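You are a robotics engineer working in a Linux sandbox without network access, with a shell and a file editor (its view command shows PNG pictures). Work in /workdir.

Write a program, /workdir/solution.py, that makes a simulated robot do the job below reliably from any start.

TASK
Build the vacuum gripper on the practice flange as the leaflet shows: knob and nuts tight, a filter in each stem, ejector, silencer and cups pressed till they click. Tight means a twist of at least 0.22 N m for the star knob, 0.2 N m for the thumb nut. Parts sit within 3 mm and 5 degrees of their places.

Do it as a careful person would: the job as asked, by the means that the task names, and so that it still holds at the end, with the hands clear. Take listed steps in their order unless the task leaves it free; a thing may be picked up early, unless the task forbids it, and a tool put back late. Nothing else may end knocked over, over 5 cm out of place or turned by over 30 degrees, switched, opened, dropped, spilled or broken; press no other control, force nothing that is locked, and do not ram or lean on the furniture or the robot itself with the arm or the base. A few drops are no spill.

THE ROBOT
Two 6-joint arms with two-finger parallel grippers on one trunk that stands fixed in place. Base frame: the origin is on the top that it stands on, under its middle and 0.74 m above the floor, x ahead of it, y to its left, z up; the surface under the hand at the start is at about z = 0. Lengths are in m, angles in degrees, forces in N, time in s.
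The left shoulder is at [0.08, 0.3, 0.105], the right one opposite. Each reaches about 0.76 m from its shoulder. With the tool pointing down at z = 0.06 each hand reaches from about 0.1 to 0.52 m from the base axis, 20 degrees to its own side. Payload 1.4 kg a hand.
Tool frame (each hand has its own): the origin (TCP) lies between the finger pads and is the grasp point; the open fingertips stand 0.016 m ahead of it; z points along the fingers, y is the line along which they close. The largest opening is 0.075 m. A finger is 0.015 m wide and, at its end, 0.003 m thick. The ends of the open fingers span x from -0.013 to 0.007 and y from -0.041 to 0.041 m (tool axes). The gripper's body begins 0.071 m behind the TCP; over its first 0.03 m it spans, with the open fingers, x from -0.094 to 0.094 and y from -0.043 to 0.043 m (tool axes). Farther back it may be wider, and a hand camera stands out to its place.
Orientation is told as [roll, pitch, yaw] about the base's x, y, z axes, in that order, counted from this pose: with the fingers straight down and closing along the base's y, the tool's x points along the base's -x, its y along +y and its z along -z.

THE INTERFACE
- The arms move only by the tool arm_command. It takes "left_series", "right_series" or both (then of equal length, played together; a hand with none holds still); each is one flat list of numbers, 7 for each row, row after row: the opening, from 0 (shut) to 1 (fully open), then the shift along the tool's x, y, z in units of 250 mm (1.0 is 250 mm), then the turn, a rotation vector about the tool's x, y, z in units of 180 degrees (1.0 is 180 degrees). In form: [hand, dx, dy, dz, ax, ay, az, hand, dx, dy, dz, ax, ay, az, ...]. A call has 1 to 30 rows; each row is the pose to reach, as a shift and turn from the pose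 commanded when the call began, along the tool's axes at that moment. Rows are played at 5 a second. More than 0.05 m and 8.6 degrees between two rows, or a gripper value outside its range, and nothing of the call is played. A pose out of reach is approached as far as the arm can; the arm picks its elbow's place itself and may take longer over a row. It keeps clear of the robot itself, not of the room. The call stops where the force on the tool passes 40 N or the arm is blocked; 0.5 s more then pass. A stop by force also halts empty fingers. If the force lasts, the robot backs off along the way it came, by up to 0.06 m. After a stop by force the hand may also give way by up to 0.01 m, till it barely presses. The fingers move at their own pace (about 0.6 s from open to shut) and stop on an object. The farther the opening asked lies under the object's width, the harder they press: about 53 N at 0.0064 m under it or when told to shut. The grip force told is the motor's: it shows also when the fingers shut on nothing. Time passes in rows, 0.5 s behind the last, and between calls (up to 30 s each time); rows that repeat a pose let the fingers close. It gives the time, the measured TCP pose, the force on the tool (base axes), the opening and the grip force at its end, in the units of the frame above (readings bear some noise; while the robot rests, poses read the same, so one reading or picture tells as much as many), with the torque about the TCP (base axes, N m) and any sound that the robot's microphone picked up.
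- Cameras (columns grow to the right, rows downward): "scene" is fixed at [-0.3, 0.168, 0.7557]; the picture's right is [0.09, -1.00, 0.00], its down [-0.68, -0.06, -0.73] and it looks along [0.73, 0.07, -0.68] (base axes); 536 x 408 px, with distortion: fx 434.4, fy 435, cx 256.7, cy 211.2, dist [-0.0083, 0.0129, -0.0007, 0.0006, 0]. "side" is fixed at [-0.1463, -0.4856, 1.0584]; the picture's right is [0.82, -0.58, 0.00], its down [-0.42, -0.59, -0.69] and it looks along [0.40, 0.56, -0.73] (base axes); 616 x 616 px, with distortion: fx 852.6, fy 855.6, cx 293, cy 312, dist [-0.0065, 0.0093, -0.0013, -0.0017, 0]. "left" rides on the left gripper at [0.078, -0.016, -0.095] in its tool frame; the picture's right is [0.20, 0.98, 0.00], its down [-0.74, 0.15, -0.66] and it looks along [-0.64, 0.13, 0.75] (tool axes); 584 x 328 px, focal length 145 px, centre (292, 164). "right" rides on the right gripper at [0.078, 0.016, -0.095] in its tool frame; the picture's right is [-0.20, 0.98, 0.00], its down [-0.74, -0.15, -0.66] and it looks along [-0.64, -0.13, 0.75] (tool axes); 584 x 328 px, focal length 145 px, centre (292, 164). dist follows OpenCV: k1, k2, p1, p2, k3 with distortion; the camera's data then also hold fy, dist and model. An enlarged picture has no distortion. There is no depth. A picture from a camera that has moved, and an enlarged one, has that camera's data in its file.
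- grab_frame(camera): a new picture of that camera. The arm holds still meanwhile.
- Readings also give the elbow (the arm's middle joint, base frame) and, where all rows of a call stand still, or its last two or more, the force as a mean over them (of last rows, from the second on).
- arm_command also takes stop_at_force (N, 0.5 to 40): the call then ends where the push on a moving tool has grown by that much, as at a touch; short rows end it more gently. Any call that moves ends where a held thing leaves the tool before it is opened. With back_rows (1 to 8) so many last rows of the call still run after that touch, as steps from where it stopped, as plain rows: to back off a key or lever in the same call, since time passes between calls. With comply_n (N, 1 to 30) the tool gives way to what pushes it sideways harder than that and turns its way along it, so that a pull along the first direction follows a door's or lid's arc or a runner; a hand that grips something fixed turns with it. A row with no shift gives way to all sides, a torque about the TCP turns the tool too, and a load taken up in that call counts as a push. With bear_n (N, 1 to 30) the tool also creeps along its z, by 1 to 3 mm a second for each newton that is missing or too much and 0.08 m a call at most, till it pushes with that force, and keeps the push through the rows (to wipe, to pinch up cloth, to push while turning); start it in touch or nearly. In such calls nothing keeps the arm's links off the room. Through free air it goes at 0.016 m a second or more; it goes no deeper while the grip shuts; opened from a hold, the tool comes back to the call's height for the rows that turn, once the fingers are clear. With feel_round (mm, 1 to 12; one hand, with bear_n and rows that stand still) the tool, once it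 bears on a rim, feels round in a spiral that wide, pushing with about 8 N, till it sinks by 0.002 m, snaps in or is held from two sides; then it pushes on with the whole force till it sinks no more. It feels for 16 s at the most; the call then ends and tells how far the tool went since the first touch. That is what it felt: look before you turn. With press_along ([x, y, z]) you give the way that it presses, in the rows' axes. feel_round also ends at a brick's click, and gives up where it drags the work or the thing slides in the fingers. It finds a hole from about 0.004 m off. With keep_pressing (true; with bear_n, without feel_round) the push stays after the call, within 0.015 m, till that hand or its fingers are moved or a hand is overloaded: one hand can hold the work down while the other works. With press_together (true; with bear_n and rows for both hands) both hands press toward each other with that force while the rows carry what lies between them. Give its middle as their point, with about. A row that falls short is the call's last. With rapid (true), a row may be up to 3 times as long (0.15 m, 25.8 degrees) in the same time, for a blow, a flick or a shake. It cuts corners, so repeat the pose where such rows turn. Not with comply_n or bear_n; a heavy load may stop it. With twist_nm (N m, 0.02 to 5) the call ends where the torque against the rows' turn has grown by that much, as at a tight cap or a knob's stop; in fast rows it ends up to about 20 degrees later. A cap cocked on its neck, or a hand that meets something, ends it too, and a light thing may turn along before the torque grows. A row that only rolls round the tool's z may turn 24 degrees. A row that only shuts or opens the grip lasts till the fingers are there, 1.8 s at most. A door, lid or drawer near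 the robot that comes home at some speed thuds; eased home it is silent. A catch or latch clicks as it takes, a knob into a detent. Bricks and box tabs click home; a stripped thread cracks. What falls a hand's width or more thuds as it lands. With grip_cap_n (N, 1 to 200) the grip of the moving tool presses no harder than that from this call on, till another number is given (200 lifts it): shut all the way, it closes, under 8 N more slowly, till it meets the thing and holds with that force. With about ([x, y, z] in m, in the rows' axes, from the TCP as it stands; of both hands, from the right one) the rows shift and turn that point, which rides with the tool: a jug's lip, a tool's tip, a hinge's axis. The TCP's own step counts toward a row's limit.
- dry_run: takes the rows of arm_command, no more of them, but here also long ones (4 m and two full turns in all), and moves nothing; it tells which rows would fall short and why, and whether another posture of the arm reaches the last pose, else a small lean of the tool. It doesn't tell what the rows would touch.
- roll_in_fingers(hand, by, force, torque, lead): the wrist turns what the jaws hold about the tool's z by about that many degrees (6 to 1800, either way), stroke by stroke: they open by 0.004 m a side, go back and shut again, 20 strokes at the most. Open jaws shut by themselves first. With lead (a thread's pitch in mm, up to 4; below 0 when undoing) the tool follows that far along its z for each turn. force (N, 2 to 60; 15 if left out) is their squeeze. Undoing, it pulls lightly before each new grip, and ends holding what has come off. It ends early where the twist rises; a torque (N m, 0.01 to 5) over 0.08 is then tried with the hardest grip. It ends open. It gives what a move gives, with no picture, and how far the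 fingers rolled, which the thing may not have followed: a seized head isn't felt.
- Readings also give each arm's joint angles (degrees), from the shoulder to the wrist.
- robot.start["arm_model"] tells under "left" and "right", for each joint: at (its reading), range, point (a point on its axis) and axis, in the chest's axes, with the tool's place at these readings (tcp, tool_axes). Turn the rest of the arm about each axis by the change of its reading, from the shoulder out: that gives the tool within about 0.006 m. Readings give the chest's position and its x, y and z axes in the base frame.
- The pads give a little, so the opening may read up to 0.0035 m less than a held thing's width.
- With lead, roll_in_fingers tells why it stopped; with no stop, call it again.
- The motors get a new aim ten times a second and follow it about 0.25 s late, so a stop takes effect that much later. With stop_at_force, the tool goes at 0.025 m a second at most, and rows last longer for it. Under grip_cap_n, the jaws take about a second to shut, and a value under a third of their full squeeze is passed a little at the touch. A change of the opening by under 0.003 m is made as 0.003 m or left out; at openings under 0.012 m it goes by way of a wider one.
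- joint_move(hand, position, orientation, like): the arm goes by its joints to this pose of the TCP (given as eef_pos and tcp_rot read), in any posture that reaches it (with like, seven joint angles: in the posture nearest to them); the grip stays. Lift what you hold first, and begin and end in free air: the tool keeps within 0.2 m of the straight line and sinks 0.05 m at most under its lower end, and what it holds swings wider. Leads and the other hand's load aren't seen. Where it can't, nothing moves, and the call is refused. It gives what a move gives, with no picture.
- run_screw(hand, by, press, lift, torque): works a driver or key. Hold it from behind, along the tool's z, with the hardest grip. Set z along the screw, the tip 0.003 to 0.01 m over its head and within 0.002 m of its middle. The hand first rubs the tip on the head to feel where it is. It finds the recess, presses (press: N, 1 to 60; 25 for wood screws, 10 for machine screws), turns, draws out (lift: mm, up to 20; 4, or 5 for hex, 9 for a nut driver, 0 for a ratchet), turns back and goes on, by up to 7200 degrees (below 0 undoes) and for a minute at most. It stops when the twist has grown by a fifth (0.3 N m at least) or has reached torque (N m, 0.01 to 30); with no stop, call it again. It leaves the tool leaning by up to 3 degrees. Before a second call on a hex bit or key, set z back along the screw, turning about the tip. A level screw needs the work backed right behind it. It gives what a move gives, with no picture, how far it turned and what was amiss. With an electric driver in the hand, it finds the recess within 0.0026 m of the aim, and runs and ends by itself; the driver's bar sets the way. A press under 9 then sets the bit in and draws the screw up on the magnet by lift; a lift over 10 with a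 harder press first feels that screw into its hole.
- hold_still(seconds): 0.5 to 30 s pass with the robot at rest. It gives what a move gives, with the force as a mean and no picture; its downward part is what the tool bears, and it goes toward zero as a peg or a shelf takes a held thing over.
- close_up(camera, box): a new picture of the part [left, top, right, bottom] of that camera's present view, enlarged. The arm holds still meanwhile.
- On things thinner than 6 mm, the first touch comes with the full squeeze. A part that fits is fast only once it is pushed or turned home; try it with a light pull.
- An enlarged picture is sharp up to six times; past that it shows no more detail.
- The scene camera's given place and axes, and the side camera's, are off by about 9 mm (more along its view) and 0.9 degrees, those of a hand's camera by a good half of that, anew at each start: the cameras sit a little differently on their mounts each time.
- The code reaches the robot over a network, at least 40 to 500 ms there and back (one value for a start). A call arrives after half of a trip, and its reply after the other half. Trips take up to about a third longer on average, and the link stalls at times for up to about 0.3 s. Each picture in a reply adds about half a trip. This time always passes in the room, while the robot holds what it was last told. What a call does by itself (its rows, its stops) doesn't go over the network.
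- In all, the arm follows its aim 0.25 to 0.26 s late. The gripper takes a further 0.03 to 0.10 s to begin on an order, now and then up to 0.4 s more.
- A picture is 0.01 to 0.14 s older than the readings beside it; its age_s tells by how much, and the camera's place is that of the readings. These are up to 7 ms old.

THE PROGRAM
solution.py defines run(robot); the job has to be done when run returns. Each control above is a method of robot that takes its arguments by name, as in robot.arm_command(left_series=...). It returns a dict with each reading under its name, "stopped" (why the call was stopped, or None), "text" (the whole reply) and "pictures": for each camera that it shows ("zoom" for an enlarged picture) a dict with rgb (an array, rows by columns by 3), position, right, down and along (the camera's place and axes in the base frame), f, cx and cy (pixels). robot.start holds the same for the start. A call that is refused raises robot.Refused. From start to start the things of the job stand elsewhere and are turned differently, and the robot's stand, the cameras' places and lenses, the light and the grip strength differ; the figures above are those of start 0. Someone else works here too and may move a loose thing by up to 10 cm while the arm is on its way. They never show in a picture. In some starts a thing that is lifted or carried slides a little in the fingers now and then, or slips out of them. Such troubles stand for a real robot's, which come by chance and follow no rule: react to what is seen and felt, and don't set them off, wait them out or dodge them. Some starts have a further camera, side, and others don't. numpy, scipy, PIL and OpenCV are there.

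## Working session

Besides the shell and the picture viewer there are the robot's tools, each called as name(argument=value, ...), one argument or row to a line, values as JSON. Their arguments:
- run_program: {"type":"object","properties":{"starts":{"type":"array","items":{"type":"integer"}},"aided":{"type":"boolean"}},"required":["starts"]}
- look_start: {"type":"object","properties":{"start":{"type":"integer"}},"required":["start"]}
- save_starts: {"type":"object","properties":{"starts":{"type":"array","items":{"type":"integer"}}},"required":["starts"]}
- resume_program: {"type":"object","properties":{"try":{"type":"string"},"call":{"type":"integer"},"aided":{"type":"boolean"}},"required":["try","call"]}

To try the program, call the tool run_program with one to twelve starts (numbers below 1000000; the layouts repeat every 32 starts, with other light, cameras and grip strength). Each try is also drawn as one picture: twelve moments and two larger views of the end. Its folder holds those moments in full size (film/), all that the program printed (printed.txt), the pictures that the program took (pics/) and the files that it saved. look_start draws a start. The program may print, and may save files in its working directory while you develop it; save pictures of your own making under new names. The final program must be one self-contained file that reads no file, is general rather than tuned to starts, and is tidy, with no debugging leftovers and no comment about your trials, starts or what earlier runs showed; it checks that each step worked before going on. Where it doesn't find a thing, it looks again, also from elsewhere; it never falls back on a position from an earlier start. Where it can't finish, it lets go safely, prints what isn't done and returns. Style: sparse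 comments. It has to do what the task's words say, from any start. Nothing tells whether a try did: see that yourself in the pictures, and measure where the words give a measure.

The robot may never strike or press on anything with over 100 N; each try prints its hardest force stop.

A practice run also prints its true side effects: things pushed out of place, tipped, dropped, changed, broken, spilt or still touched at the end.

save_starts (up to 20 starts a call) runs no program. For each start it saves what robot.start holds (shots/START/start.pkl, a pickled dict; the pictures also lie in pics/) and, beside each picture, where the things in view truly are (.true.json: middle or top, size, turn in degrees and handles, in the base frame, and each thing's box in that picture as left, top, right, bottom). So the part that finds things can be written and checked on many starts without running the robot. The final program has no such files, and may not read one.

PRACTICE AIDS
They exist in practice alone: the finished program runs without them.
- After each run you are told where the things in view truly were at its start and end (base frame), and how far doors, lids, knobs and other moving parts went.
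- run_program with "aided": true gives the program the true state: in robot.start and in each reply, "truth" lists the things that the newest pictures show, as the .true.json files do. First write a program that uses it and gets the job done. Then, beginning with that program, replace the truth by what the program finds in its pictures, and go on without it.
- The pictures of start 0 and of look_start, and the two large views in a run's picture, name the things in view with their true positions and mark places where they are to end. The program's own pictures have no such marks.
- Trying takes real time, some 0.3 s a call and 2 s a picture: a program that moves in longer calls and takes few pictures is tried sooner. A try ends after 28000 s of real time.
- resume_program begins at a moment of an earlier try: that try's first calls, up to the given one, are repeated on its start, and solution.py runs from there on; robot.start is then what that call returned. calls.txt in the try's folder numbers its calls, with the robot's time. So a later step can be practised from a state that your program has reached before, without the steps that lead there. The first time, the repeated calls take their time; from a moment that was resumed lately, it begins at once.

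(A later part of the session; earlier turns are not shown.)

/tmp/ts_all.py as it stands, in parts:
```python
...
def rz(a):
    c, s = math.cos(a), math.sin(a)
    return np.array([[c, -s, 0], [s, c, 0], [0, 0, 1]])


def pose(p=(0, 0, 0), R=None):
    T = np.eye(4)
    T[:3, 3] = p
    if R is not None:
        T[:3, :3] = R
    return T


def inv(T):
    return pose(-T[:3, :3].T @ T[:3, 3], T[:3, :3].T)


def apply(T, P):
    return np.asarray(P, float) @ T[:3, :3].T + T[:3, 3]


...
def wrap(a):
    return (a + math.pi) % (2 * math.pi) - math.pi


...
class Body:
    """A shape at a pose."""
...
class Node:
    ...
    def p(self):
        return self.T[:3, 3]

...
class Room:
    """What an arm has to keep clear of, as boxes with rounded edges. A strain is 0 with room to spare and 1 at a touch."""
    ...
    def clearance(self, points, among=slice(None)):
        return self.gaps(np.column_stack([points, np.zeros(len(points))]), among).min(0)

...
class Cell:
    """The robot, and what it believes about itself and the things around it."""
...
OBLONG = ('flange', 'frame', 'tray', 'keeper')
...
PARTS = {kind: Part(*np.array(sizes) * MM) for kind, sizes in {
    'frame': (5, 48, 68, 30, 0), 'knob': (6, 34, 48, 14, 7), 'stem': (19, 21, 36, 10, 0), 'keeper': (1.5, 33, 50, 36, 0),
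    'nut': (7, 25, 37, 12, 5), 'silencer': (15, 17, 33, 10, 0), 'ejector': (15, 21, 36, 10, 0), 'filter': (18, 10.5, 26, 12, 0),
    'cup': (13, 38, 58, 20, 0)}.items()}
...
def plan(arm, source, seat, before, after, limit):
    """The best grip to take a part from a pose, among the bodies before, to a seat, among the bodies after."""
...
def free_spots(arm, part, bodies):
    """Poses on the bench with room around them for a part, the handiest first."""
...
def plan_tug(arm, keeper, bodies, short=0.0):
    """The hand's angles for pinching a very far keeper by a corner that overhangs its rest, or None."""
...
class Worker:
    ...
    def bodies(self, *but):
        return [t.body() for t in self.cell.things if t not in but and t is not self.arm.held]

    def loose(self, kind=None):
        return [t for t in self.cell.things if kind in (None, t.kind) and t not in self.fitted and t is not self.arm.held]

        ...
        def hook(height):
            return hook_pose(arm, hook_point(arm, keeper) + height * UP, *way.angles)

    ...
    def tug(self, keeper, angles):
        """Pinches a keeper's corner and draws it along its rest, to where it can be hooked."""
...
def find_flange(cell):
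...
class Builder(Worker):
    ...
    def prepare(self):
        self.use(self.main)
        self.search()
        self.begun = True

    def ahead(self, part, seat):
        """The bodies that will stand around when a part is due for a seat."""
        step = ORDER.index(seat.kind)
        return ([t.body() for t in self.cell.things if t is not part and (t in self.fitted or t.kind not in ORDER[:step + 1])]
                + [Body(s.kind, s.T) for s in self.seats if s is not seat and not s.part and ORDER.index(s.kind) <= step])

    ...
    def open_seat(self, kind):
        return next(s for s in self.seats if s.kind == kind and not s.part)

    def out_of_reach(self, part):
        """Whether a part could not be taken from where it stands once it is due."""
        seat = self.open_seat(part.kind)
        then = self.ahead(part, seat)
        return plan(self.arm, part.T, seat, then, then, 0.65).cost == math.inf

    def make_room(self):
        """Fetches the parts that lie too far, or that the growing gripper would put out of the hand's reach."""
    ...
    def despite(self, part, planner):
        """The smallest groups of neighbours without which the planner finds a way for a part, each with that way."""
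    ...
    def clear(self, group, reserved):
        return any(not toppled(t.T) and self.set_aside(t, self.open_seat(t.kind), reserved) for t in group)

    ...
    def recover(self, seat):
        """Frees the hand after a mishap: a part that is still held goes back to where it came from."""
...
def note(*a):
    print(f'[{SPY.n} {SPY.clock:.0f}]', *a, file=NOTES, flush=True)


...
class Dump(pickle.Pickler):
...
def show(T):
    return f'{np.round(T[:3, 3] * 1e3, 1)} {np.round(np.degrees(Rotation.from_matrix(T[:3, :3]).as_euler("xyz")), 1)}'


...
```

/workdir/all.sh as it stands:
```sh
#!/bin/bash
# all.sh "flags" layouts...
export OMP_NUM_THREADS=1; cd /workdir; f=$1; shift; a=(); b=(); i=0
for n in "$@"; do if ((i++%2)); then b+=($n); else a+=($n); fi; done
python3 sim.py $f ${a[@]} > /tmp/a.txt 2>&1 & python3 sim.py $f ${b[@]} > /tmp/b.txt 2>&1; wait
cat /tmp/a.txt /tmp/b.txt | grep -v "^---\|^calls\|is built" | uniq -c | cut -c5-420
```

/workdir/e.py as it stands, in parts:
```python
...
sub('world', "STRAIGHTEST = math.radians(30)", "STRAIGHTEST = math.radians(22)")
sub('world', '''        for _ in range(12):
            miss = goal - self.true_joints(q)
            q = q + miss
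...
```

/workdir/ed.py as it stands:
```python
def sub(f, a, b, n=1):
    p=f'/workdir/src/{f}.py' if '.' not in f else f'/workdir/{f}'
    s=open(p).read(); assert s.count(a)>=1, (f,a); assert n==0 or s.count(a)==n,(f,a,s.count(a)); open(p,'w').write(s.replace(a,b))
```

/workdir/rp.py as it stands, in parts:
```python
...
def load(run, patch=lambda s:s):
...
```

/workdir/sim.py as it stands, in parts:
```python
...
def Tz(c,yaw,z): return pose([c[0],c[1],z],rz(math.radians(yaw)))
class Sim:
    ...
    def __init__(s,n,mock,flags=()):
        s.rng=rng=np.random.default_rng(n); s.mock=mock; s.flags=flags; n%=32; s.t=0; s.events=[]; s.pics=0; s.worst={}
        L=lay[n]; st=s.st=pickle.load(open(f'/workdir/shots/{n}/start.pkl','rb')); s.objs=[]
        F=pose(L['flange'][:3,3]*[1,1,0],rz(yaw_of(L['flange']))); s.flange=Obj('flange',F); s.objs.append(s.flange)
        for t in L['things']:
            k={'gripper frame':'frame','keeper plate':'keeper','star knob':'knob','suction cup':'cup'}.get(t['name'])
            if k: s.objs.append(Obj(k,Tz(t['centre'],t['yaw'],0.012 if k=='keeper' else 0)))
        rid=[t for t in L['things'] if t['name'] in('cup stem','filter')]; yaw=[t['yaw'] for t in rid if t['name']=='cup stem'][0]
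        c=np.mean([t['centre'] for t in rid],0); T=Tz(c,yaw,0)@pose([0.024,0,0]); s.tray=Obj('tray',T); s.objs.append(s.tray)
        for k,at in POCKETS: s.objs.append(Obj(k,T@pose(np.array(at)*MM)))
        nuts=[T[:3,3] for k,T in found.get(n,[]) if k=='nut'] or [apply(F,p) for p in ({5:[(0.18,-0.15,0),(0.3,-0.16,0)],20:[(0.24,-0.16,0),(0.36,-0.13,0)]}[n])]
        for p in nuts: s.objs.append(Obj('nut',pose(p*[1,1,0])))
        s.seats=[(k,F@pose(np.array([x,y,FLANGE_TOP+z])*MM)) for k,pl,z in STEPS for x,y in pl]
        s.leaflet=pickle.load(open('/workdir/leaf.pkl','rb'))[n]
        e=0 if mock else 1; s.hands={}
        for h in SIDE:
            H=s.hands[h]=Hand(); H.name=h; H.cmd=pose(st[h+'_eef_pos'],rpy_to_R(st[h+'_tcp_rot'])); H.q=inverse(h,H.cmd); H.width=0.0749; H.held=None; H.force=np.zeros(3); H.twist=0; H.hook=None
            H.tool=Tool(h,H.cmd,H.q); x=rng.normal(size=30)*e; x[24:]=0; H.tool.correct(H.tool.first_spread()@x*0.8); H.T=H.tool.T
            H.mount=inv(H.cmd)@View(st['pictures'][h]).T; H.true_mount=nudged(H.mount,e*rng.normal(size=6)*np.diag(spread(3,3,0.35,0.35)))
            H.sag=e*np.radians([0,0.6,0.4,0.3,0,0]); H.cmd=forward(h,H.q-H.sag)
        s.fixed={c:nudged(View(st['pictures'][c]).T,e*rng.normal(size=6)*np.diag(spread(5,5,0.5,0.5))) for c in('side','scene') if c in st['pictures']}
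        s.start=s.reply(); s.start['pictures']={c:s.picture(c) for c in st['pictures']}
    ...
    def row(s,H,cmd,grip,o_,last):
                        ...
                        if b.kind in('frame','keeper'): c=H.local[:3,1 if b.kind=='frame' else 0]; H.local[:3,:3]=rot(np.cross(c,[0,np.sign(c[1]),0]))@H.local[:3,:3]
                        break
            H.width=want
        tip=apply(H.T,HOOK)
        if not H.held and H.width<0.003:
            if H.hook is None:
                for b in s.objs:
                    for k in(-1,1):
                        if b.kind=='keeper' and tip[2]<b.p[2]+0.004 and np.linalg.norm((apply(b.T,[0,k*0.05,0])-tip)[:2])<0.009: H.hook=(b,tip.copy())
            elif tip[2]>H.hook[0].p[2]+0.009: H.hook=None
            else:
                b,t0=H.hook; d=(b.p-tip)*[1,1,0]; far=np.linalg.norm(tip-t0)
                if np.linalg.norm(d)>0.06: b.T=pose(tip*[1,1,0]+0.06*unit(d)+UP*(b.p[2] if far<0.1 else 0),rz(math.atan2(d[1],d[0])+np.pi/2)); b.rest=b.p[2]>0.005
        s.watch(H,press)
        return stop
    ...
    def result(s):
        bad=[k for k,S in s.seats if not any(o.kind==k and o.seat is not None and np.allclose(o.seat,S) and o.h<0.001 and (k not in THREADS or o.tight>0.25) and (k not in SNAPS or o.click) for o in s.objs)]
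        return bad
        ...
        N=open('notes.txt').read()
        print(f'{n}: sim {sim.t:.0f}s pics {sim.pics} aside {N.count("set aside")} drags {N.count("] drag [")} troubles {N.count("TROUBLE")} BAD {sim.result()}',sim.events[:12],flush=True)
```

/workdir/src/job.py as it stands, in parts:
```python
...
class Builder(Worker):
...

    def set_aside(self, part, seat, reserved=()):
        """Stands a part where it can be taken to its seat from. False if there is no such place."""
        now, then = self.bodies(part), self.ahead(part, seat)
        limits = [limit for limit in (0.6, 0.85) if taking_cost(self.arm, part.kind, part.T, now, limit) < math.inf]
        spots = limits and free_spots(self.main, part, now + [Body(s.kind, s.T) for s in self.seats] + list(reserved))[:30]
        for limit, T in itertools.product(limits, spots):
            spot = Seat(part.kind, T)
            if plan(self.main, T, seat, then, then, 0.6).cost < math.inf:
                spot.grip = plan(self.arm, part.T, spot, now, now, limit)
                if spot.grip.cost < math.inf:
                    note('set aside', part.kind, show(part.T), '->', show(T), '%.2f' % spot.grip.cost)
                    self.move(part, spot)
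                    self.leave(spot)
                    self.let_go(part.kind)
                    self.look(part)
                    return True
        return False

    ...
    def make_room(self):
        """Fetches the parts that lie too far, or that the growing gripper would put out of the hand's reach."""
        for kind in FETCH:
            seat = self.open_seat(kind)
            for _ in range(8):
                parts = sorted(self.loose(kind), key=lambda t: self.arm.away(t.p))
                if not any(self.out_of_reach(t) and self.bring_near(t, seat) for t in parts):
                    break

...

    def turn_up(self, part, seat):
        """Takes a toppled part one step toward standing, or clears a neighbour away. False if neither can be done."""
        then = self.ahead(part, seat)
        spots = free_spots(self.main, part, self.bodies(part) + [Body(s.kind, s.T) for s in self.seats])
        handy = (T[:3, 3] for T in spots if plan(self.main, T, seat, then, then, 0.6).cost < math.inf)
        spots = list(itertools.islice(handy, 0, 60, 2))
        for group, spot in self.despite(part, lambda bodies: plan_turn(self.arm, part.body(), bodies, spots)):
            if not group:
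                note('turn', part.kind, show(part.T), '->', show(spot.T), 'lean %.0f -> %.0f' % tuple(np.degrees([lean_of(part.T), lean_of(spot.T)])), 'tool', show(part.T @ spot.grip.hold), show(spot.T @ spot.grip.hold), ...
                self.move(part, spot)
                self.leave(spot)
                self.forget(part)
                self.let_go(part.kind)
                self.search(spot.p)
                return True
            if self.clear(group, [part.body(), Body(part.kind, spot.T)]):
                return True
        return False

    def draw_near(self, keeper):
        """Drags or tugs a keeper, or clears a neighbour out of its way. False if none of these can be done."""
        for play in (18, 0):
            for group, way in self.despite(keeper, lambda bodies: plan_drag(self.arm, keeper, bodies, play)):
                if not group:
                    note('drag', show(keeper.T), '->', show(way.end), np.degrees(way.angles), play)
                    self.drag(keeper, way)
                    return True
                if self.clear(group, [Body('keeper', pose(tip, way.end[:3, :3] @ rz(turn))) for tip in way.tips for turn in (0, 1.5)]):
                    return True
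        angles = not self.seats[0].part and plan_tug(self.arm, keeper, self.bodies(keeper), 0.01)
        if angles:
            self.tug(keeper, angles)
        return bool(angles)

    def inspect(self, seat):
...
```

```bash
cd /workdir && python3 - <<'E'
from ed import sub
sub('job','''        spots = limits and free_spots(self.main, part, now + [Body(s.kind, s.T) for s in self.seats] + list(reserved))[:30]
''','''        spots = limits and self.spots(part, now + list(reserved))[:30]
''')
sub('job','''    def set_aside(self, part, seat, reserved=()):
''','''    def spots(self, part, bodies):
        return free_spots(self.main, part, bodies + [Body(s.kind, s.T) for s in self.seats])

    def set_aside(self, part, seat, reserved=()):
''')
sub('job','''        spots = free_spots(self.main, part, self.bodies(part) + [Body(s.kind, s.T) for s in self.seats])
        handy = (T[:3, 3] for T in spots if plan(self.main, T, seat, then, then, 0.6).cost < math.inf)
''','''        handy = (T[:3, 3] for T in self.spots(part, self.bodies(part)) if plan(self.main, T, seat, then, then, 0.6).cost < math.inf)
''')
sub('job','''    def turn_up(self, part, seat):
''','''    def vacate(self, part, reserved):
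        """Where a part has nowhere to go, clears a smaller one off the least crowded spot. False if that cannot be done."""
        small = [t for t in self.loose() if t.kind in PARTS and not t.parent and t.shape.radius < part.shape.radius]
        crowds = {}
        for T in self.spots(part, self.bodies(part, *small) + reserved):
            room = Room(self.arm, [Body(part.kind, T)])
            crowd = tuple(t for t in small if room.clearance(apply(t.T, t.shape.points)).min() < 0.022)
            crowds.setdefault(crowd, reserved + [Body(part.kind, T)])
        crowds = sorted(crowds.items(), key=lambda item: sum(t.shape.radius for t in item[0]))[:4]
        return (any(self.clear(crowd, taken) for crowd, taken in crowds)
                or any(self.vacate(t, taken) for crowd, taken in crowds for t in crowd if t.kind in OBLONG))

    def turn_up(self, part, seat):
''')
sub('job','''        for play in (18, 0):
            for group, way in self.despite(keeper''','''        blocked = []
        for play in (18, 0):
            for group, way in self.despite(keeper''')
sub('job','''                if self.clear(group, [Body('keeper', pose(tip, way.end[:3, :3] @ rz(turn))) for tip in way.tips for turn in (0, 1.5)]):
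                    return True
        angles = not self.seats[0].part and plan_tug(self.arm, keeper, self.bodies(keeper), 0.01)
        if angles:
            self.tug(keeper, angles)
        return bool(angles)
''','''                lane = [Body('keeper', pose(tip, way.end[:3, :3] @ rz(turn))) for tip in way.tips for turn in (0, 1.5)]
                if self.clear(group, lane):
                    return True
                blocked += [(t, lane) for t in group]
        angles = not self.seats[0].part and plan_tug(self.arm, keeper, self.bodies(keeper), 0.01)
        if angles:
            self.tug(keeper, angles)
        return bool(angles) or any(self.vacate(*case) for case in blocked)
''')
sub('job','''            for _ in range(8):
                parts = sorted(self.loose(kind)''','''            for _ in range(12):
                parts = sorted(self.loose(kind)''')
E
cat > src/w.py <<'E'


def main(robot):
    cell = Cell(robot); b = Builder(cell, find_flange(cell)); b.prepare()
    vac = b.vacate
    def vacate(*a):
        r = vac(*a); note('VACATE', a[0].kind, r); return r
    b.vacate = vacate
    for _ in range(4):
        try:
            b.make_room(); break
        except Trouble as t:
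            note('TROUBLE', t)
            with contextlib.suppress(Trouble): b.recover(b.seats[0])
    left = []
    for t in b.loose():
        if t.kind in PARTS and not t.parent and b.out_of_reach(t):
            seat = b.open_seat(t.kind); then = b.ahead(t, seat)
            left.append((t.kind, show(t.T), 'hard' if plan(b.arm, t.T, seat, then, then, 0.95).cost == math.inf else 'soft'))
    with open('state.pkl', 'wb') as f:
        for c in cell.belief.nodes:
            if isinstance(c, Camera): c.lens.rgb = c.lens.image = c.lens.blocked = None; c.lens.slopes = {}
        Dump(f).dump(b)
    print('     LEFT', left, 'vacate', open('notes.txt').read().count('VACATE'), 'cpu %.0f' % (time.time() - T0))
E
python3 - <<'E'
s=open('/workdir/sim.py').read()
if "'lag' in" not in s:
    s=s.replace("H.hook=(b,tip.copy())","H.hook=(b,tip.copy()); H.yaw0=math.atan2(*(b.p-tip)[1::-1])")
    s=s.replace("elif tip[2]>H.hook[0].p[2]+0.009: H.hook=None","""elif tip[2]>H.hook[0].p[2]+0.009:
                b=H.hook[0]; H.hook=None
                if 'lag' in s.flags and np.linalg.norm(b.p-tip)<0.08:
                    a=math.atan2(*(b.p-tip)[1::-1]); c=b.p-0.06*rz(a)[:,0]; turn=np.clip(wrap(H.yaw0-a)*s.rng.uniform(0,0.7),-0.6,0.6)+s.rng.normal()*0.1
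                    b.T=pose(c+rz(a+turn)[:,0]*(0.06+s.rng.uniform(-0.012,0.012)),rz(turn)@b.T[:3,:3])""")
    s=s.replace("BAD {sim.result()}","BAD {sim.result() if \"lag\" not in flags else \"\"}").replace("sim.events[:12]","sim.events[:12 if 'lag' not in flags else 0]")
    open('/workdir/sim.py','w').write(s)
E
grep -n "lag" sim.py | cut -c1-150; X=w timeout 570 ./all.sh "mock lag" 24 56 88 120 152 184 216 248 280 312 344 376
```

```text
40:    def __init__(s,n,mock,flags=()):
41:        s.rng=rng=np.random.default_rng(n); s.mock=mock; s.flags=flags; n%=32; s.t=0; s.events=[]; s.pics=0; s.worst={}
137:            if press and press.kind in SNAPS and press.seat is not None and press.final and not press.click and H.force[2]>14 and not (o and 'weak
142:            if 'slide' in s.flags and o.seat is None and s.rng.random()<0.004: H.local=nudged(H.local,np.r_[s.rng.normal()*0.002,0,0.002,0,s.rng.n
162:                if 'lag' in s.flags and np.linalg.norm(b.p-tip)<0.08:
204:        if 'move' in s.flags and not H.held and s.t>60:
229:    flags=[a for a in sys.argv[1:] if not a.isdigit()]
232:        g['KEEP']='keep' in flags; sim=Sim(n,'mock' in flags,flags)
237:        print(f'{n}: sim {sim.t:.0f}s pics {sim.pics} aside {N.count("set aside")} drags {N.count("] drag [")} troubles {N.count("TROUBLE")} BAD {
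  1 Traceback (most recent call last):
  1   File "/tmp/all_21351.py", line 2716, in run
  1     main(SPY)
  1     ~~~~^^^^^
  1   File "/tmp/all_21351.py", line 2744, in main
  1     Dump(f).dump(b)
  1     ~~~~~~~~~~~~^^^
  1 AttributeError: Can't get local object 'main.<locals>.vacate'
  1 
  1 24: sim 116s pics 21 aside 2 drags 2 troubles 0 BAD  []
  1 Traceback (most recent call last):
  1   File "/tmp/all_21351.py", line 2716, in run
  1     main(SPY)
  1     ~~~~^^^^^
  1   File "/tmp/all_21351.py", line 2744, in main
  1     Dump(f).dump(b)
  1     ~~~~~~~~~~~~^^^
  1 AttributeError: Can't get local object 'main.<locals>.vacate'
  1 
  1 88: sim 116s pics 21 aside 2 drags 2 troubles 0 BAD  []
  1 Traceback (most recent call last):
  1   File "/tmp/all_21351.py", line 2716, in run
  1     main(SPY)
  1     ~~~~^^^^^
  1   File "/tmp/all_21351.py", line 2744, in main
  1     Dump(f).dump(b)
  1     ~~~~~~~~~~~~^^^
  1 AttributeError: Can't get local object 'main.<locals>.vacate'
  1 
  1 152: sim 115s pics 21 aside 2 drags 2 troubles 0 BAD  []
  1 Traceback (most recent call last):
  1   File "/tmp/all_21351.py", line 2716, in run
  1     main(SPY)
  1     ~~~~^^^^^
  1   File "/tmp/all_21351.py", line 2744, in main
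  1     Dump(f).dump(b)
  1     ~~~~~~~~~~~~^^^
  1 AttributeError: Can't get local object 'main.<locals>.vacate'
  1 
  1 216: sim 116s pics 21 aside 2 drags 2 troubles 0 BAD  []
  1 Traceback (most recent call last):
  1   File "/tmp/all_21351.py", line 2716, in run
  1     main(SPY)
  1     ~~~~^^^^^
  1   File "/tmp/all_21351.py", line 2744, in main
  1     Dump(f).dump(b)
  1     ~~~~~~~~~~~~^^^
  1 AttributeError: Can't get local object 'main.<locals>.vacate'
  1 
  1 280: sim 115s pics 21 aside 2 drags 2 troubles 0 BAD  []
  1 Traceback (most recent call last):
  1   File "/tmp/all_21351.py", line 2716, in run
  1     main(SPY)
  1     ~~~~^^^^^
  1   File "/tmp/all_21351.py", line 2744, in main
  1     Dump(f).dump(b)
  1     ~~~~~~~~~~~~^^^
  1 AttributeError: Can't get local object 'main.<locals>.vacate'
  1 
  1 344: sim 116s pics 21 aside 2 drags 2 troubles 0 BAD  []
  1 Traceback (most recent call last):
  1   File "/tmp/all_21352.py", line 2716, in run
  1     main(SPY)
  1     ~~~~^^^^^
  1   File "/tmp/all_21352.py", line 2744, in main
  1     Dump(f).dump(b)
  1     ~~~~~~~~~~~~^^^
  1 AttributeError: Can't get local object 'main.<locals>.vacate'
  1 
  1 56: sim 116s pics 21 aside 2 drags 2 troubles 0 BAD  []
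  1 Traceback (most recent call last):
  1   File "/tmp/all_21352.py", line 2716, in run
  1     main(SPY)
  1     ~~~~^^^^^
  1   File "/tmp/all_21352.py", line 2744, in main
  1     Dump(f).dump(b)
  1     ~~~~~~~~~~~~^^^
  1 AttributeError: Can't get local object 'main.<locals>.vacate'
  1 
  1 120: sim 197s pics 34 aside 4 drags 3 troubles 0 BAD  []
  1 Traceback (most recent call last):
  1   File "/tmp/all_21352.py", line 2716, in run
  1     main(SPY)
  1     ~~~~^^^^^
  1   File "/tmp/all_21352.py", line 2744, in main
  1     Dump(f).dump(b)
  1     ~~~~~~~~~~~~^^^
  1 AttributeError: Can't get local object 'main.<locals>.vacate'
  1 
  1 184: sim 116s pics 21 aside 2 drags 2 troubles 0 BAD  []
  1 Traceback (most recent call last):
  1   File "/tmp/all_21352.py", line 2716, in run
  1     main(SPY)
  1     ~~~~^^^^^
  1   File "/tmp/all_21352.py", line 2744, in main
  1     Dump(f).dump(b)
  1     ~~~~~~~~~~~~^^^
  1 AttributeError: Can't get local object 'main.<locals>.vacate'
  1 
  1 248: sim 116s pics 21 aside 2 drags 2 troubles 0 BAD  []
  1 Traceback (most recent call last):
  1   File "/tmp/all_21352.py", line 2716, in run
  1     main(SPY)
  1     ~~~~^^^^^
  1   File "/tmp/all_21352.py", line 2744, in main
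  1     Dump(f).dump(b)
  1     ~~~~~~~~~~~~^^^
  1 AttributeError: Can't get local object 'main.<locals>.vacate'
  1 
  1 312: sim 189s pics 32 aside 3 drags 4 troubles 0 BAD  []
  1 Traceback (most recent call last):
  1   File "/tmp/all_21352.py", line 2716, in run
  1     main(SPY)
  1     ~~~~^^^^^
  1   File "/tmp/all_21352.py", line 2744, in main
  1     Dump(f).dump(b)
  1     ~~~~~~~~~~~~^^^
  1 AttributeError: Can't get local object 'main.<locals>.vacate'
  1 
  1 376: sim 194s pics 34 aside 4 drags 3 troubles 0 BAD  []
```

```bash
cd /workdir && python3 - <<'E'
from ed import sub
sub('job','''        crowds = sorted(crowds.items(), key=lambda item: sum(t.shape.radius for t in item[0]))[:4]
''','''        crowds = sorted(crowds.items(), key=lambda item: sum(t.shape.radius for t in item[0]))[:4]
        note('VACATE', part.kind, [[t.kind for t in crowd] for crowd, _ in crowds])
''')
s=open('src/w.py').read()
a=s.index("    vac = b.vacate"); b=s.index("    for _ in range(4)")
open('src/w.py','w').write(s[:a]+s[b:])
E
cat > mc.sh <<'E'
#!/bin/bash
export OMP_NUM_THREADS=1 X=w; cd /workdir
printf "%s\n" "$@" | xargs -P2 -I{} sh -c 'timeout 400 python3 sim.py mock lag {} 2>&1 | grep -v "^---\|^calls" | tr "\n" " " | cut -c1-500; echo' | grep . > /tmp/mc.txt
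E
chmod +x mc.sh; ./mc.sh $(seq 32 95 | awk '$1%32!=27'); grep -v "LEFT \[\] vacate 0" /tmp/mc.txt; wc -l /tmp/mc.txt
```

```text
Still running in the background as job /tmp/bash_jobs.1000/641808714dde (pid 21394).
```

```bash
cat /tmp/bash_jobs.1000/641808714dde/stdout /tmp/bash_jobs.1000/641808714dde/stderr; awk '{print $(NF-11),$(NF-7),$(NF-5)}' /tmp/mc.txt | head -0; grep -o "[0-9]*: sim.*drags [0-9]*" /tmp/mc.txt | awk '{printf "%s a%s d%s | ",$1,$7,$9}'
```

```text
     LEFT [('nut', '[139.2 -25.5   0. ] [0. 0. 0.]', 'hard')] vacate 0 cpu 31 37: sim 15s pics 5 aside 0 drags 0 troubles 0 BAD  [] 
     LEFT [('frame', '[607. 541.   0.] [   0.    0. -110.]', 'soft')] vacate 0 cpu 29 55: sim 160s pics 31 aside 4 drags 2 troubles 0 BAD  [] 
     LEFT [('nut', '[107.  185.6   0. ] [0. 0. 0.]', 'hard')] vacate 0 cpu 15 61: sim 138s pics 25 aside 3 drags 2 troubles 0 BAD  [] 
     LEFT [('nut', '[139.2 -25.5   0. ] [0. 0. 0.]', 'hard')] vacate 0 cpu 30 69: sim 15s pics 5 aside 0 drags 0 troubles 0 BAD  [] 
     LEFT [('frame', '[607. 541.   0.] [   0.    0. -110.]', 'soft')] vacate 0 cpu 17 87: sim 160s pics 31 aside 4 drags 2 troubles 0 BAD  [] 
     LEFT [('nut', '[107.  185.6   0. ] [0. 0. 0.]', 'hard')] vacate 0 cpu 16 93: sim 139s pics 25 aside 3 drags 2 troubles 0 BAD  [] 
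62 /tmp/mc.txt
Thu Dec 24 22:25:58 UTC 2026
32: a3 d2 | 33: a5 d2 | 35: a0 d0 | 36: a3 d1 | 34: a3 d2 | 38: a1 d0 | 37: a0 d0 | 39: a4 d2 | 41: a3 d2 | 40: a4 d3 | 43: a2 d0 | 42: a2 d2 | 45: a3 d2 | 44: a3 d2 | 47: a4 d2 | 46: a3 d2 | 48: a2 d2 | 49: a2 d1 | 50: a3 d2 | 51: a4 d1 | 53: a2 d1 | 52: a2 d2 | 54: a1 d2 | 56: a2 d2 | 55: a4 d2 | 57: a3 d2 | 58: a5 d2 | 60: a4 d2 | 61: a3 d2 | 63: a2 d1 | 62: a3 d2 | 64: a3 d2 | 66: a3 d2 | 65: a5 d2 | 67: a0 d0 | 68: a3 d1 | 70: a1 d0 | 69: a0 d0 | 71: a4 d2 | 72: a4 d2 | 73: a3 d2 | 74: a2 d2 | 75: a2 d0 | 76: a3 d2 | 77: a3 d2 | 79: a4 d2 | 80: a2 d2 | 78: a3 d2 | 81: a2 d1 | 82: a3 d2 | 83: a4 d1 | 84: a2 d2 | 86: a1 d2 | 85: a2 d1 | 87: a4 d2 | 88: a2 d2 | 89: a3 d2 | 92: a3 d2 | 90: a5 d2 | 93: a3 d2 | 94: a3 d2 | 95: a2 d1 | 
```

```bash
cd /workdir && python3 - <<'E'
s=open('/workdir/sim.py').read()
if "'scatter'" not in s:
    s=s.replace("        s.seats=[(k,F@","""        ks=sorted([o for o in s.objs if o.kind=='keeper'],key=lambda o:o.p[0])
        if os.environ.get('KP'):
            for o,t in zip(ks,eval(os.environ['KP'])): o.T=Tz(t,t[2],0); o.rest=False
        if 'scatter' in flags:
            o=ks[0]; room=Room(types.SimpleNamespace(hand='left',cell=types.SimpleNamespace(furniture=lambda:[],arms=[])),[x for x in s.objs if x is not o])
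            for _ in range(300):
                a=rng.uniform(0.1,0.75); T=pose(np.array([0.08,0.3,0])+rng.uniform(0.27,0.56)*rz(a)[:,0],rz(a+np.pi/2+rng.normal()*0.5))
                if room.clearance(apply(T,o.shape.points)).min()>0.008 and apply(inv(F),T[:3,3])[1]>-0.27: o.T=T; o.rest=False; break
        s.seats=[(k,F@""",1)
    open('/workdir/sim.py','w').write(s)
E
export OMP_NUM_THREADS=1 X=w
(KP="[(0.352,0.42,113),(0.613,0.404,120)]" timeout 500 python3 sim.py mock lag 24 | grep -v "^---\|^calls"; grep "VACATE\|aside\|drag \[\|TROUBLE" /tmp/s/24/notes.txt | cut -c1-200) > /tmp/a.txt &
(KP="[(0.38,0.45,100),(0.613,0.404,120)]" timeout 500 python3 sim.py mock lag 56 | grep -v "^---\|^calls"; grep "VACATE\|aside\|drag \[\|TROUBLE" /tmp/s/56/notes.txt | cut -c1-200) > /tmp/b.txt; wait; cat /tmp/a.txt /tmp/b.txt
```

```text
     LEFT [] vacate 0 cpu 8
24: sim 34s pics 10 aside 1 drags 0 troubles 0 BAD  []
[10 10] set aside keeper [613. 404.   0.] [  0.   0. 120.] -> [380.8 571.6   0. ] [  0.    0.  130.3] 0.75
     LEFT [] vacate 0 cpu 7
56: sim 34s pics 10 aside 1 drags 0 troubles 0 BAD  []
[10 10] set aside keeper [613. 404.   0.] [  0.   0. 120.] -> [359.6 592.8   0. ] [  0.    0.  134.3] 0.75
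```

```bash
cd /workdir && export OMP_NUM_THREADS=1 X=w
(KP="[(0.352,0.42,113),(0.625,0.404,125)]" timeout 500 python3 sim.py mock lag 24 | grep -v "^---\|^calls"; grep "VACATE\|aside\|drag \[\|TROUBLE" /tmp/s/24/notes.txt | cut -c1-200) > /tmp/a.txt &
(KP="[(0.38,0.45,100),(0.63,0.404,125)]" timeout 500 python3 sim.py mock lag 56 | grep -v "^---\|^calls"; grep "VACATE\|aside\|drag \[\|TROUBLE" /tmp/s/56/notes.txt | cut -c1-200) > /tmp/b.txt; wait; cat /tmp/a.txt /tmp/b.txt
```

```text
     LEFT [] vacate 0 cpu 6
24: sim 34s pics 10 aside 1 drags 0 troubles 0 BAD  []
[10 10] set aside keeper [625. 404.   0.] [  0.   0. 125.] -> [380.8 571.6   0. ] [  0.    0.  130.3] 0.97
     LEFT [] vacate 0 cpu 11
56: sim 34s pics 10 aside 1 drags 0 troubles 0 BAD  []
[10 10] set aside keeper [630. 404.   0.] [  0.   0. 125.] -> [359.6 592.8   0. ] [  0.    0.  134.3] 0.75
```

```bash
cd /workdir && sed -n 115,150p src/room.py && cat > k2.py <<'E'
import sys
cases=[eval(a) for a in sys.argv[1:]]
sys.argv=['ts.py','075_start1016','none']; exec(open('/workdir/ts.py').read())
B=g['Builder']
def move(self,part,seat): part.local=seat.T.copy()
def drag(self,keeper,way): keeper.local=way.end.copy()
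B.move=move; B.drag=drag; B.leave=B.let_go=B.look=lambda *a,**k:None
for k0,k1 in cases:
    b=g['restore']('075_start1016',38); t0=time.time()
    ks=sorted(b.loose('keeper'),key=lambda t:t.p[0])
    for k,at in zip(ks,(k0,k1)): k.local=pose([*at[:2],0],rz(math.radians(at[2])))
    print('==',k0,k1,show(b.loose('frame')[0].T))
    b.make_room()
    print('LEFT',[(t.kind,show(t.T)) for t in b.loose() if t.kind in PARTS and not t.parent and b.out_of_reach(t)],'%.0f s'%(time.time()-t0),flush=True)
E
export OMP_NUM_THREADS=1; timeout 550 python3 k2.py "(0.352,0.42,113),(0.613,0.404,120)" > /tmp/a.txt 2>&1 & timeout 550 python3 k2.py "(0.39,0.46,100),(0.613,0.404,120)" > /tmp/b.txt 2>&1; wait; cut -c1-200 /tmp/a.txt /tmp/b.txt; python3 -c "
import pickle;L=pickle.load(open('lay.pkl','rb'));print([ (t['name'],t['centre'],t['yaw']) for t in L[24]['things'] if 'frame' in t['name'] or 'keeper' in t['name']])"
```

```text
        worst = 0.0
        for rise in rises:
            U = raised(T, rise)
            q = self.arm.tool.joints_for(U)
            slack = -1.0 if q is None else min(3 * (q - SAFE_LOW)[2], (q - LOW).min() * 3, (HIGH - q).min() * 4) / 0.6
            if slack < 0 or any(np.abs(q - refused).max() < 0.08 for refused in self.arm.refused):
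                return math.inf
            unsure = q[2] < 0.75 and (abs(self.arm.tool.true_joints(q) - q)[2] - 0.22) / 0.08
            worst = max(worst, 1 - slack, 0.25 - 0.57 * (q - SAFE_LOW)[2], unsure, self.crowding(q, U, width, (0.008, 0.018)))
            if worst > limit:
                break
        return worst

    def route(self, goal):
        """Joint vectors that lead to the goal with room to spare: straight, or by way of raised ones."""
        arm = self.arm
        load = np.zeros((0, 4))
        if arm.held:
            points = apply(arm.held.local, arm.held.shape.points[::1 + len(arm.held.shape.points) // 80])
            load = np.column_stack([points, np.zeros(len(points))])
        width = arm.width if arm.held else max(arm.width, arm.grip * OPENING)
        outs, ins = ([q] + [q - [0, a, 0, 0, 0, 0] for a in LIFTS] + [np.r_[q[0], tuck, q[5]] for tuck in TUCKED] for q in (arm.aim, goal))
        stations, known = outs + ins, {}
        tips = [forward(arm.hand, q) for q in stations]

        def length(a, b):
            d = gap(tips[a], tips[b])
            return max(np.linalg.norm(d[:3]) / 0.04, np.linalg.norm(d[3:]) / 0.135)

        def strains(a, b):
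            if (a, b) not in known:
                n = math.ceil(1.6 * length(a, b)) + 1
                path = np.linspace(stations[a], stations[b], n + 1)[1:n + (b != len(outs))]
                known[a, b] = [self.crowding(q, arm.tool.model(q), width, (0.03, 0.035), load) for q in path]
            return known[a, b]

== (0.352, 0.42, 113) (0.613, 0.404, 120) [591.  501.3   0. ] [  -0.    -0.  -158.9]
[38 0] VACATE frame [['cup'], ['cup', 'cup'], ['cup', 'nut', 'nut'], ['cup', 'cup', 'nut']]
[38 0] set aside cup [227.1  55.4  -0. ] [-0. -0.  0.] -> [230.3 465.7   0. ] [ 0.   0.  44.2] 0.15
[38 0] set aside frame [591.  501.3   0. ] [  -0.    -0.  -158.9] -> [164.7  63.   -0. ] [  0.    0.  138.8] 0.24
[38 0] drag [613. 404.   0.] [  0.   0. 120.] -> [564.5 411.4   0. ] [ 0.   0.  75.1] [ 0. 28. 60.] 18
[38 0] set aside keeper [564.5 411.4   0. ] [ 0.   0.  75.1] -> [379.3 571.    0. ] [  0.    0.  130.3] 0.16
[38 0] set aside cup [452.3 141.6  -0.1] [-0. -0.  0.] -> [292.8 232.   -0. ] [  0.    0.  -16.3] 0.15
[38 0] turn filter [392.9  39.1   3.7] [  -2.5   27.2 -136.9] -> [419.  146.8   0.3] [ -0.3   3.3 -27.9] lean 27 -> 3 tool [386.8  32.3  28.5] [180.    0.   48.5] [417.5 147.5  26.7] [180.   24.  156.
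[38 0] route [(0, 7)] cost 5 worst 0.00
Traceback (most recent call last):
  File "/tmp/ts_all.py", line 1188, in call
    reply = getattr(self.robot, name)(**arguments)
            ~~~~~~~^^^^^^^^^^^^^^^^^^
AttributeError: 'types.SimpleNamespace' object has no attribute 'arm_command'

During handling of the above exception, another exception occurred:

Traceback (most recent call last):
  File "/workdir/k2.py", line 13, in <module>
    b.make_room()
    ~~~~~~~~~~~^^
  File "/tmp/ts_all.py", line 2399, in make_room
    if not any(self.out_of_reach(t) and self.bring_near(t, seat) for t in parts):
           ~~~^^^^^^^^^^^^^^^^^^^^^^^^^^^^^^^^^^^^^^^^^^^^^^^^^^^^^^^^^^^^^^^^^^
  File "/tmp/ts_all.py", line 2399, in <genexpr>
    if not any(self.out_of_reach(t) and self.bring_near(t, seat) for t in parts):
                                        ~~~~~~~~~~~~~~~^^^^^^^^^
  File "/tmp/ts_all.py", line 2439, in bring_near
    return self.turn_up(part, seat)
           ~~~~~~~~~~~~^^^^^^^^^^^^
  File "/tmp/ts_all.py", line 2491, in turn_up
    self.search(spot.p)
    ~~~~~~~~~~~^^^^^^^^
  File "/tmp/ts_all.py", line 2004, in search
    self.overlook(p)
    ~~~~~~~~~~~~~^^^
  File "/tmp/ts_all.py", line 1934, in overlook
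    self.go(max(found)[2], OPENING)
    ~~~~~~~^^^^^^^^^^^^^^^^^^^^^^^^
  File "/tmp/ts_all.py", line 1884, in go
    self.arm.play(Room(self.arm, self.bodies()).route(self.arm.joints(T)))
    ~~~~~~~~~~~~~^^^^^^^^^^^^^^^^^^^^^^^^^^^^^^^^^^^^^^^^^^^^^^^^^^^^^^^^^
  File "/tmp/ts_all.py", line 1080, in play
    reply = self.cell.call('arm_command', **{self.hand + '_series': [round(float(v), 6) for v in series]}, **options)
  File "/tmp/ts_all.py", line 1189, in call
    except self.robot.Refused as refusal:
           ^^^^^^^^^^^^^^^^^^
AttributeError: 'types.SimpleNamespace' object has no attribute 'Refused'
== (0.39, 0.46, 100) (0.613, 0.404, 120) [591.  501.3   0. ] [  -0.    -0.  -158.9]
[38 0] VACATE frame [['cup'], ['cup', 'cup'], ['cup', 'nut', 'nut'], ['cup', 'cup', 'nut']]
[38 0] set aside cup [227.1  55.4  -0. ] [-0. -0.  0.] -> [335.9 359.1  -0. ] [ 0.   0.  12.1] 0.15
[38 0] set aside frame [591.  501.3   0. ] [  -0.    -0.  -158.9] -> [164.7  63.   -0. ] [  0.    0.  138.8] 0.24
[38 0] drag [613. 404.   0.] [  0.   0. 120.] -> [564.5 411.4   0. ] [ 0.   0.  75.1] [ 0. 28. 60.] 18
[38 0] set aside keeper [564.5 411.4   0. ] [ 0.   0.  75.1] -> [358.2 592.3   0. ] [  0.    0.  134.4] 0.16
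[38 0] set aside cup [452.3 141.6  -0.1] [-0. -0.  0.] -> [230.3 465.7   0. ] [ 0.   0.  44.2] 0.15
[38 0] turn filter [392.9  39.1   3.7] [  -2.5   27.2 -136.9] -> [292.1 232.2   0.3] [ -0.3   3.3 -21.1] lean 27 -> 3 tool [386.8  32.3  28.5] [180.    0.   48.5] [290.5 232.7  26.7] [180.   24.  163.
[38 0] route [(0, 7)] cost 5 worst 0.00
Traceback (most recent call last):
  File "/tmp/ts_all.py", line 1188, in call
    reply = getattr(self.robot, name)(**arguments)
            ~~~~~~~^^^^^^^^^^^^^^^^^^
AttributeError: 'types.SimpleNamespace' object has no attribute 'arm_command'

During handling of the above exception, another exception occurred:

Traceback (most recent call last):
  File "/workdir/k2.py", line 13, in <module>
    b.make_room()
    ~~~~~~~~~~~^^
  File "/tmp/ts_all.py", line 2399, in make_room
    if not any(self.out_of_reach(t) and self.bring_near(t, seat) for t in parts):
           ~~~^^^^^^^^^^^^^^^^^^^^^^^^^^^^^^^^^^^^^^^^^^^^^^^^^^^^^^^^^^^^^^^^^^
  File "/tmp/ts_all.py", line 2399, in <genexpr>
    if not any(self.out_of_reach(t) and self.bring_near(t, seat) for t in parts):
                                        ~~~~~~~~~~~~~~~^^^^^^^^^
  File "/tmp/ts_all.py", line 2439, in bring_near
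    return self.turn_up(part, seat)
           ~~~~~~~~~~~~^^^^^^^^^^^^
  File "/tmp/ts_all.py", line 2491, in turn_up
    self.search(spot.p)
    ~~~~~~~~~~~^^^^^^^^
  File "/tmp/ts_all.py", line 2004, in search
    self.overlook(p)
    ~~~~~~~~~~~~~^^^
  File "/tmp/ts_all.py", line 1934, in overlook
    self.go(max(found)[2], OPENING)
    ~~~~~~~^^^^^^^^^^^^^^^^^^^^^^^^
  File "/tmp/ts_all.py", line 1884, in go
    self.arm.play(Room(self.arm, self.bodies()).route(self.arm.joints(T)))
    ~~~~~~~~~~~~~^^^^^^^^^^^^^^^^^^^^^^^^^^^^^^^^^^^^^^^^^^^^^^^^^^^^^^^^^
  File "/tmp/ts_all.py", line 1080, in play
    reply = self.cell.call('arm_command', **{self.hand + '_series': [round(float(v), 6) for v in series]}, **options)
  File "/tmp/ts_all.py", line 1189, in call
    except self.robot.Refused as refusal:
           ^^^^^^^^^^^^^^^^^^
AttributeError: 'types.SimpleNamespace' object has no attribute 'Refused'
[('gripper frame', [0.592, 0.501, 0.02], -159.0), ('keeper plate', [0.717, 0.4, 0.016], -29.0), ('keeper plate', [0.78, 0.366, 0.016], -29.0)]
```

```bash
cd /workdir && awk -F'[][ ]' '$2>=24 && $2<=36' runs/075_start1016/notes.txt | grep look | cut -c1-210 | head -16; echo; grep -n "turn filter" -A22 runs/075_start1016/notes.txt | grep -v route | cut -c1-170 | head -34; echo; for d in runs/0[5-7]*; do [ -f $d/notes.txt ] && awk -v d=$d '/=====/{exit} /loosened (filter|stem|silencer|ejector)/{n++; if ($NF>0.5) k++} END{if(n) printf "%s %d/%d  ", substr(d,6),k,n}' $d/notes.txt; done; echo; grep -n "def match" -A45 src/world.py
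```

```text
[24 11]    look side knob94/109 x2 6 
[25 11]    look scene flan88/478 fram97/48 cup99/210 tray58/133 stem14/189 stem25/187 stem14/186 stem9/188 filt0/38 filt0/41 filt0/39 filt0/41 sile7/105 ejec13/143 cup99/204 cup98/197 knob100/23 x2 1 
[26 11]    look scene stem5/188 x2 0 UNSOUND
[27 11]    look scene stem8/185 x2 0 UNSOUND
[28 11]    look scene stem5/187 x2 0 UNSOUND
[29 11]    look scene stem5/177 x2 0 UNSOUND
[30 11]    look scene filt0/38 x2 0 UNSOUND
[31 11]    look scene filt65/32 x2 14 
[32 11]    look scene filt0/39 x2 0 UNSOUND
[33 11]    look scene filt0/38 x2 0 UNSOUND
[34 11]    look scene sile0/106 x2 0 UNSOUND
[35 11]    look scene ejec0/115 x2 0 UNSOUND
[36 11]    look scene cup100/188 x2 5 

187:[163 225] turn filter [393.8  40.1   3.7] [  -2.6   27.3 -137. ] -> [144.6  84.7   0.3] [ -0.3   3.4 106.3] lean 27 -> 3 tool [387.7  33.2  28.5] [-180.     0.  -131.
189-[165 249]    look left tray96/54 stem1/61 stem0/177 stem0/96 filt2/35 filt0/33 cup94/53 x2 5 UNSOUND
190-[166 249]    loosened filter 0.61 -> 0.66
191-[166 249]    look left filt60/28 x2 8 UNSOUND
192-[167 249]    look left flan100/19 fram79/201 cup82/194 tray80/104 stem8/161 stem14/177 stem13/161 stem5/96 filt2/39 filt28/35 filt0/33 filt0/28 cup97/165 cup98/196 kn
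194-[169 254]    look left flan89/390 tray53/129 stem12/187 stem14/185 stem21/184 stem14/184 filt0/38 filt0/36 filt0/38 sile0/95 ejec3/139 cup100/75 cup100/28 x2 2 
195-[170 254]    loosened stem 0.08 -> 0.02
196-[170 254]    look left stem8/187 x2 0 UNSOUND
197-[171 254]    loosened stem 0.02 -> 0.01
198-[171 254]    look left stem1/185 x2 0 UNSOUND
199-[172 254]    loosened stem 0.01 -> 0.01
200-[172 254]    look left stem1/184 x2 0 UNSOUND
201-[173 254]    loosened stem 0.02 -> 0.02
202-[173 254]    look left stem1/184 x2 0 UNSOUND
203-[174 254]    loosened filter 0.00 -> 0.00
204-[174 254]    look left filt0/38 x2 0 UNSOUND
205-[175 254]    loosened filter 0.00 -> 0.00
206-[175 254]    look left filt0/36 x2 0 UNSOUND
207-[176 254]    loosened filter 0.00 -> 0.00
208-[176 254]    look left filt0/38 x2 0 UNSOUND
209-[177 254]    loosened silencer 0.00 -> 0.00

052_start105 1/1  052_start96 1/1  063_start161 1/1  064_start166 1/1  065_start176 1/1  070_start192 3/3  070_start193 7/9  070_start194 7/7  070_start195 3/3  070_start196 3/3  070_start197 3/3  070_start198 9/9  070_start199 9/9  070_start200 2/2  070_start201 5/5  070_start202 15/15  070_start203 5/5  075_start1016 1/10  
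```

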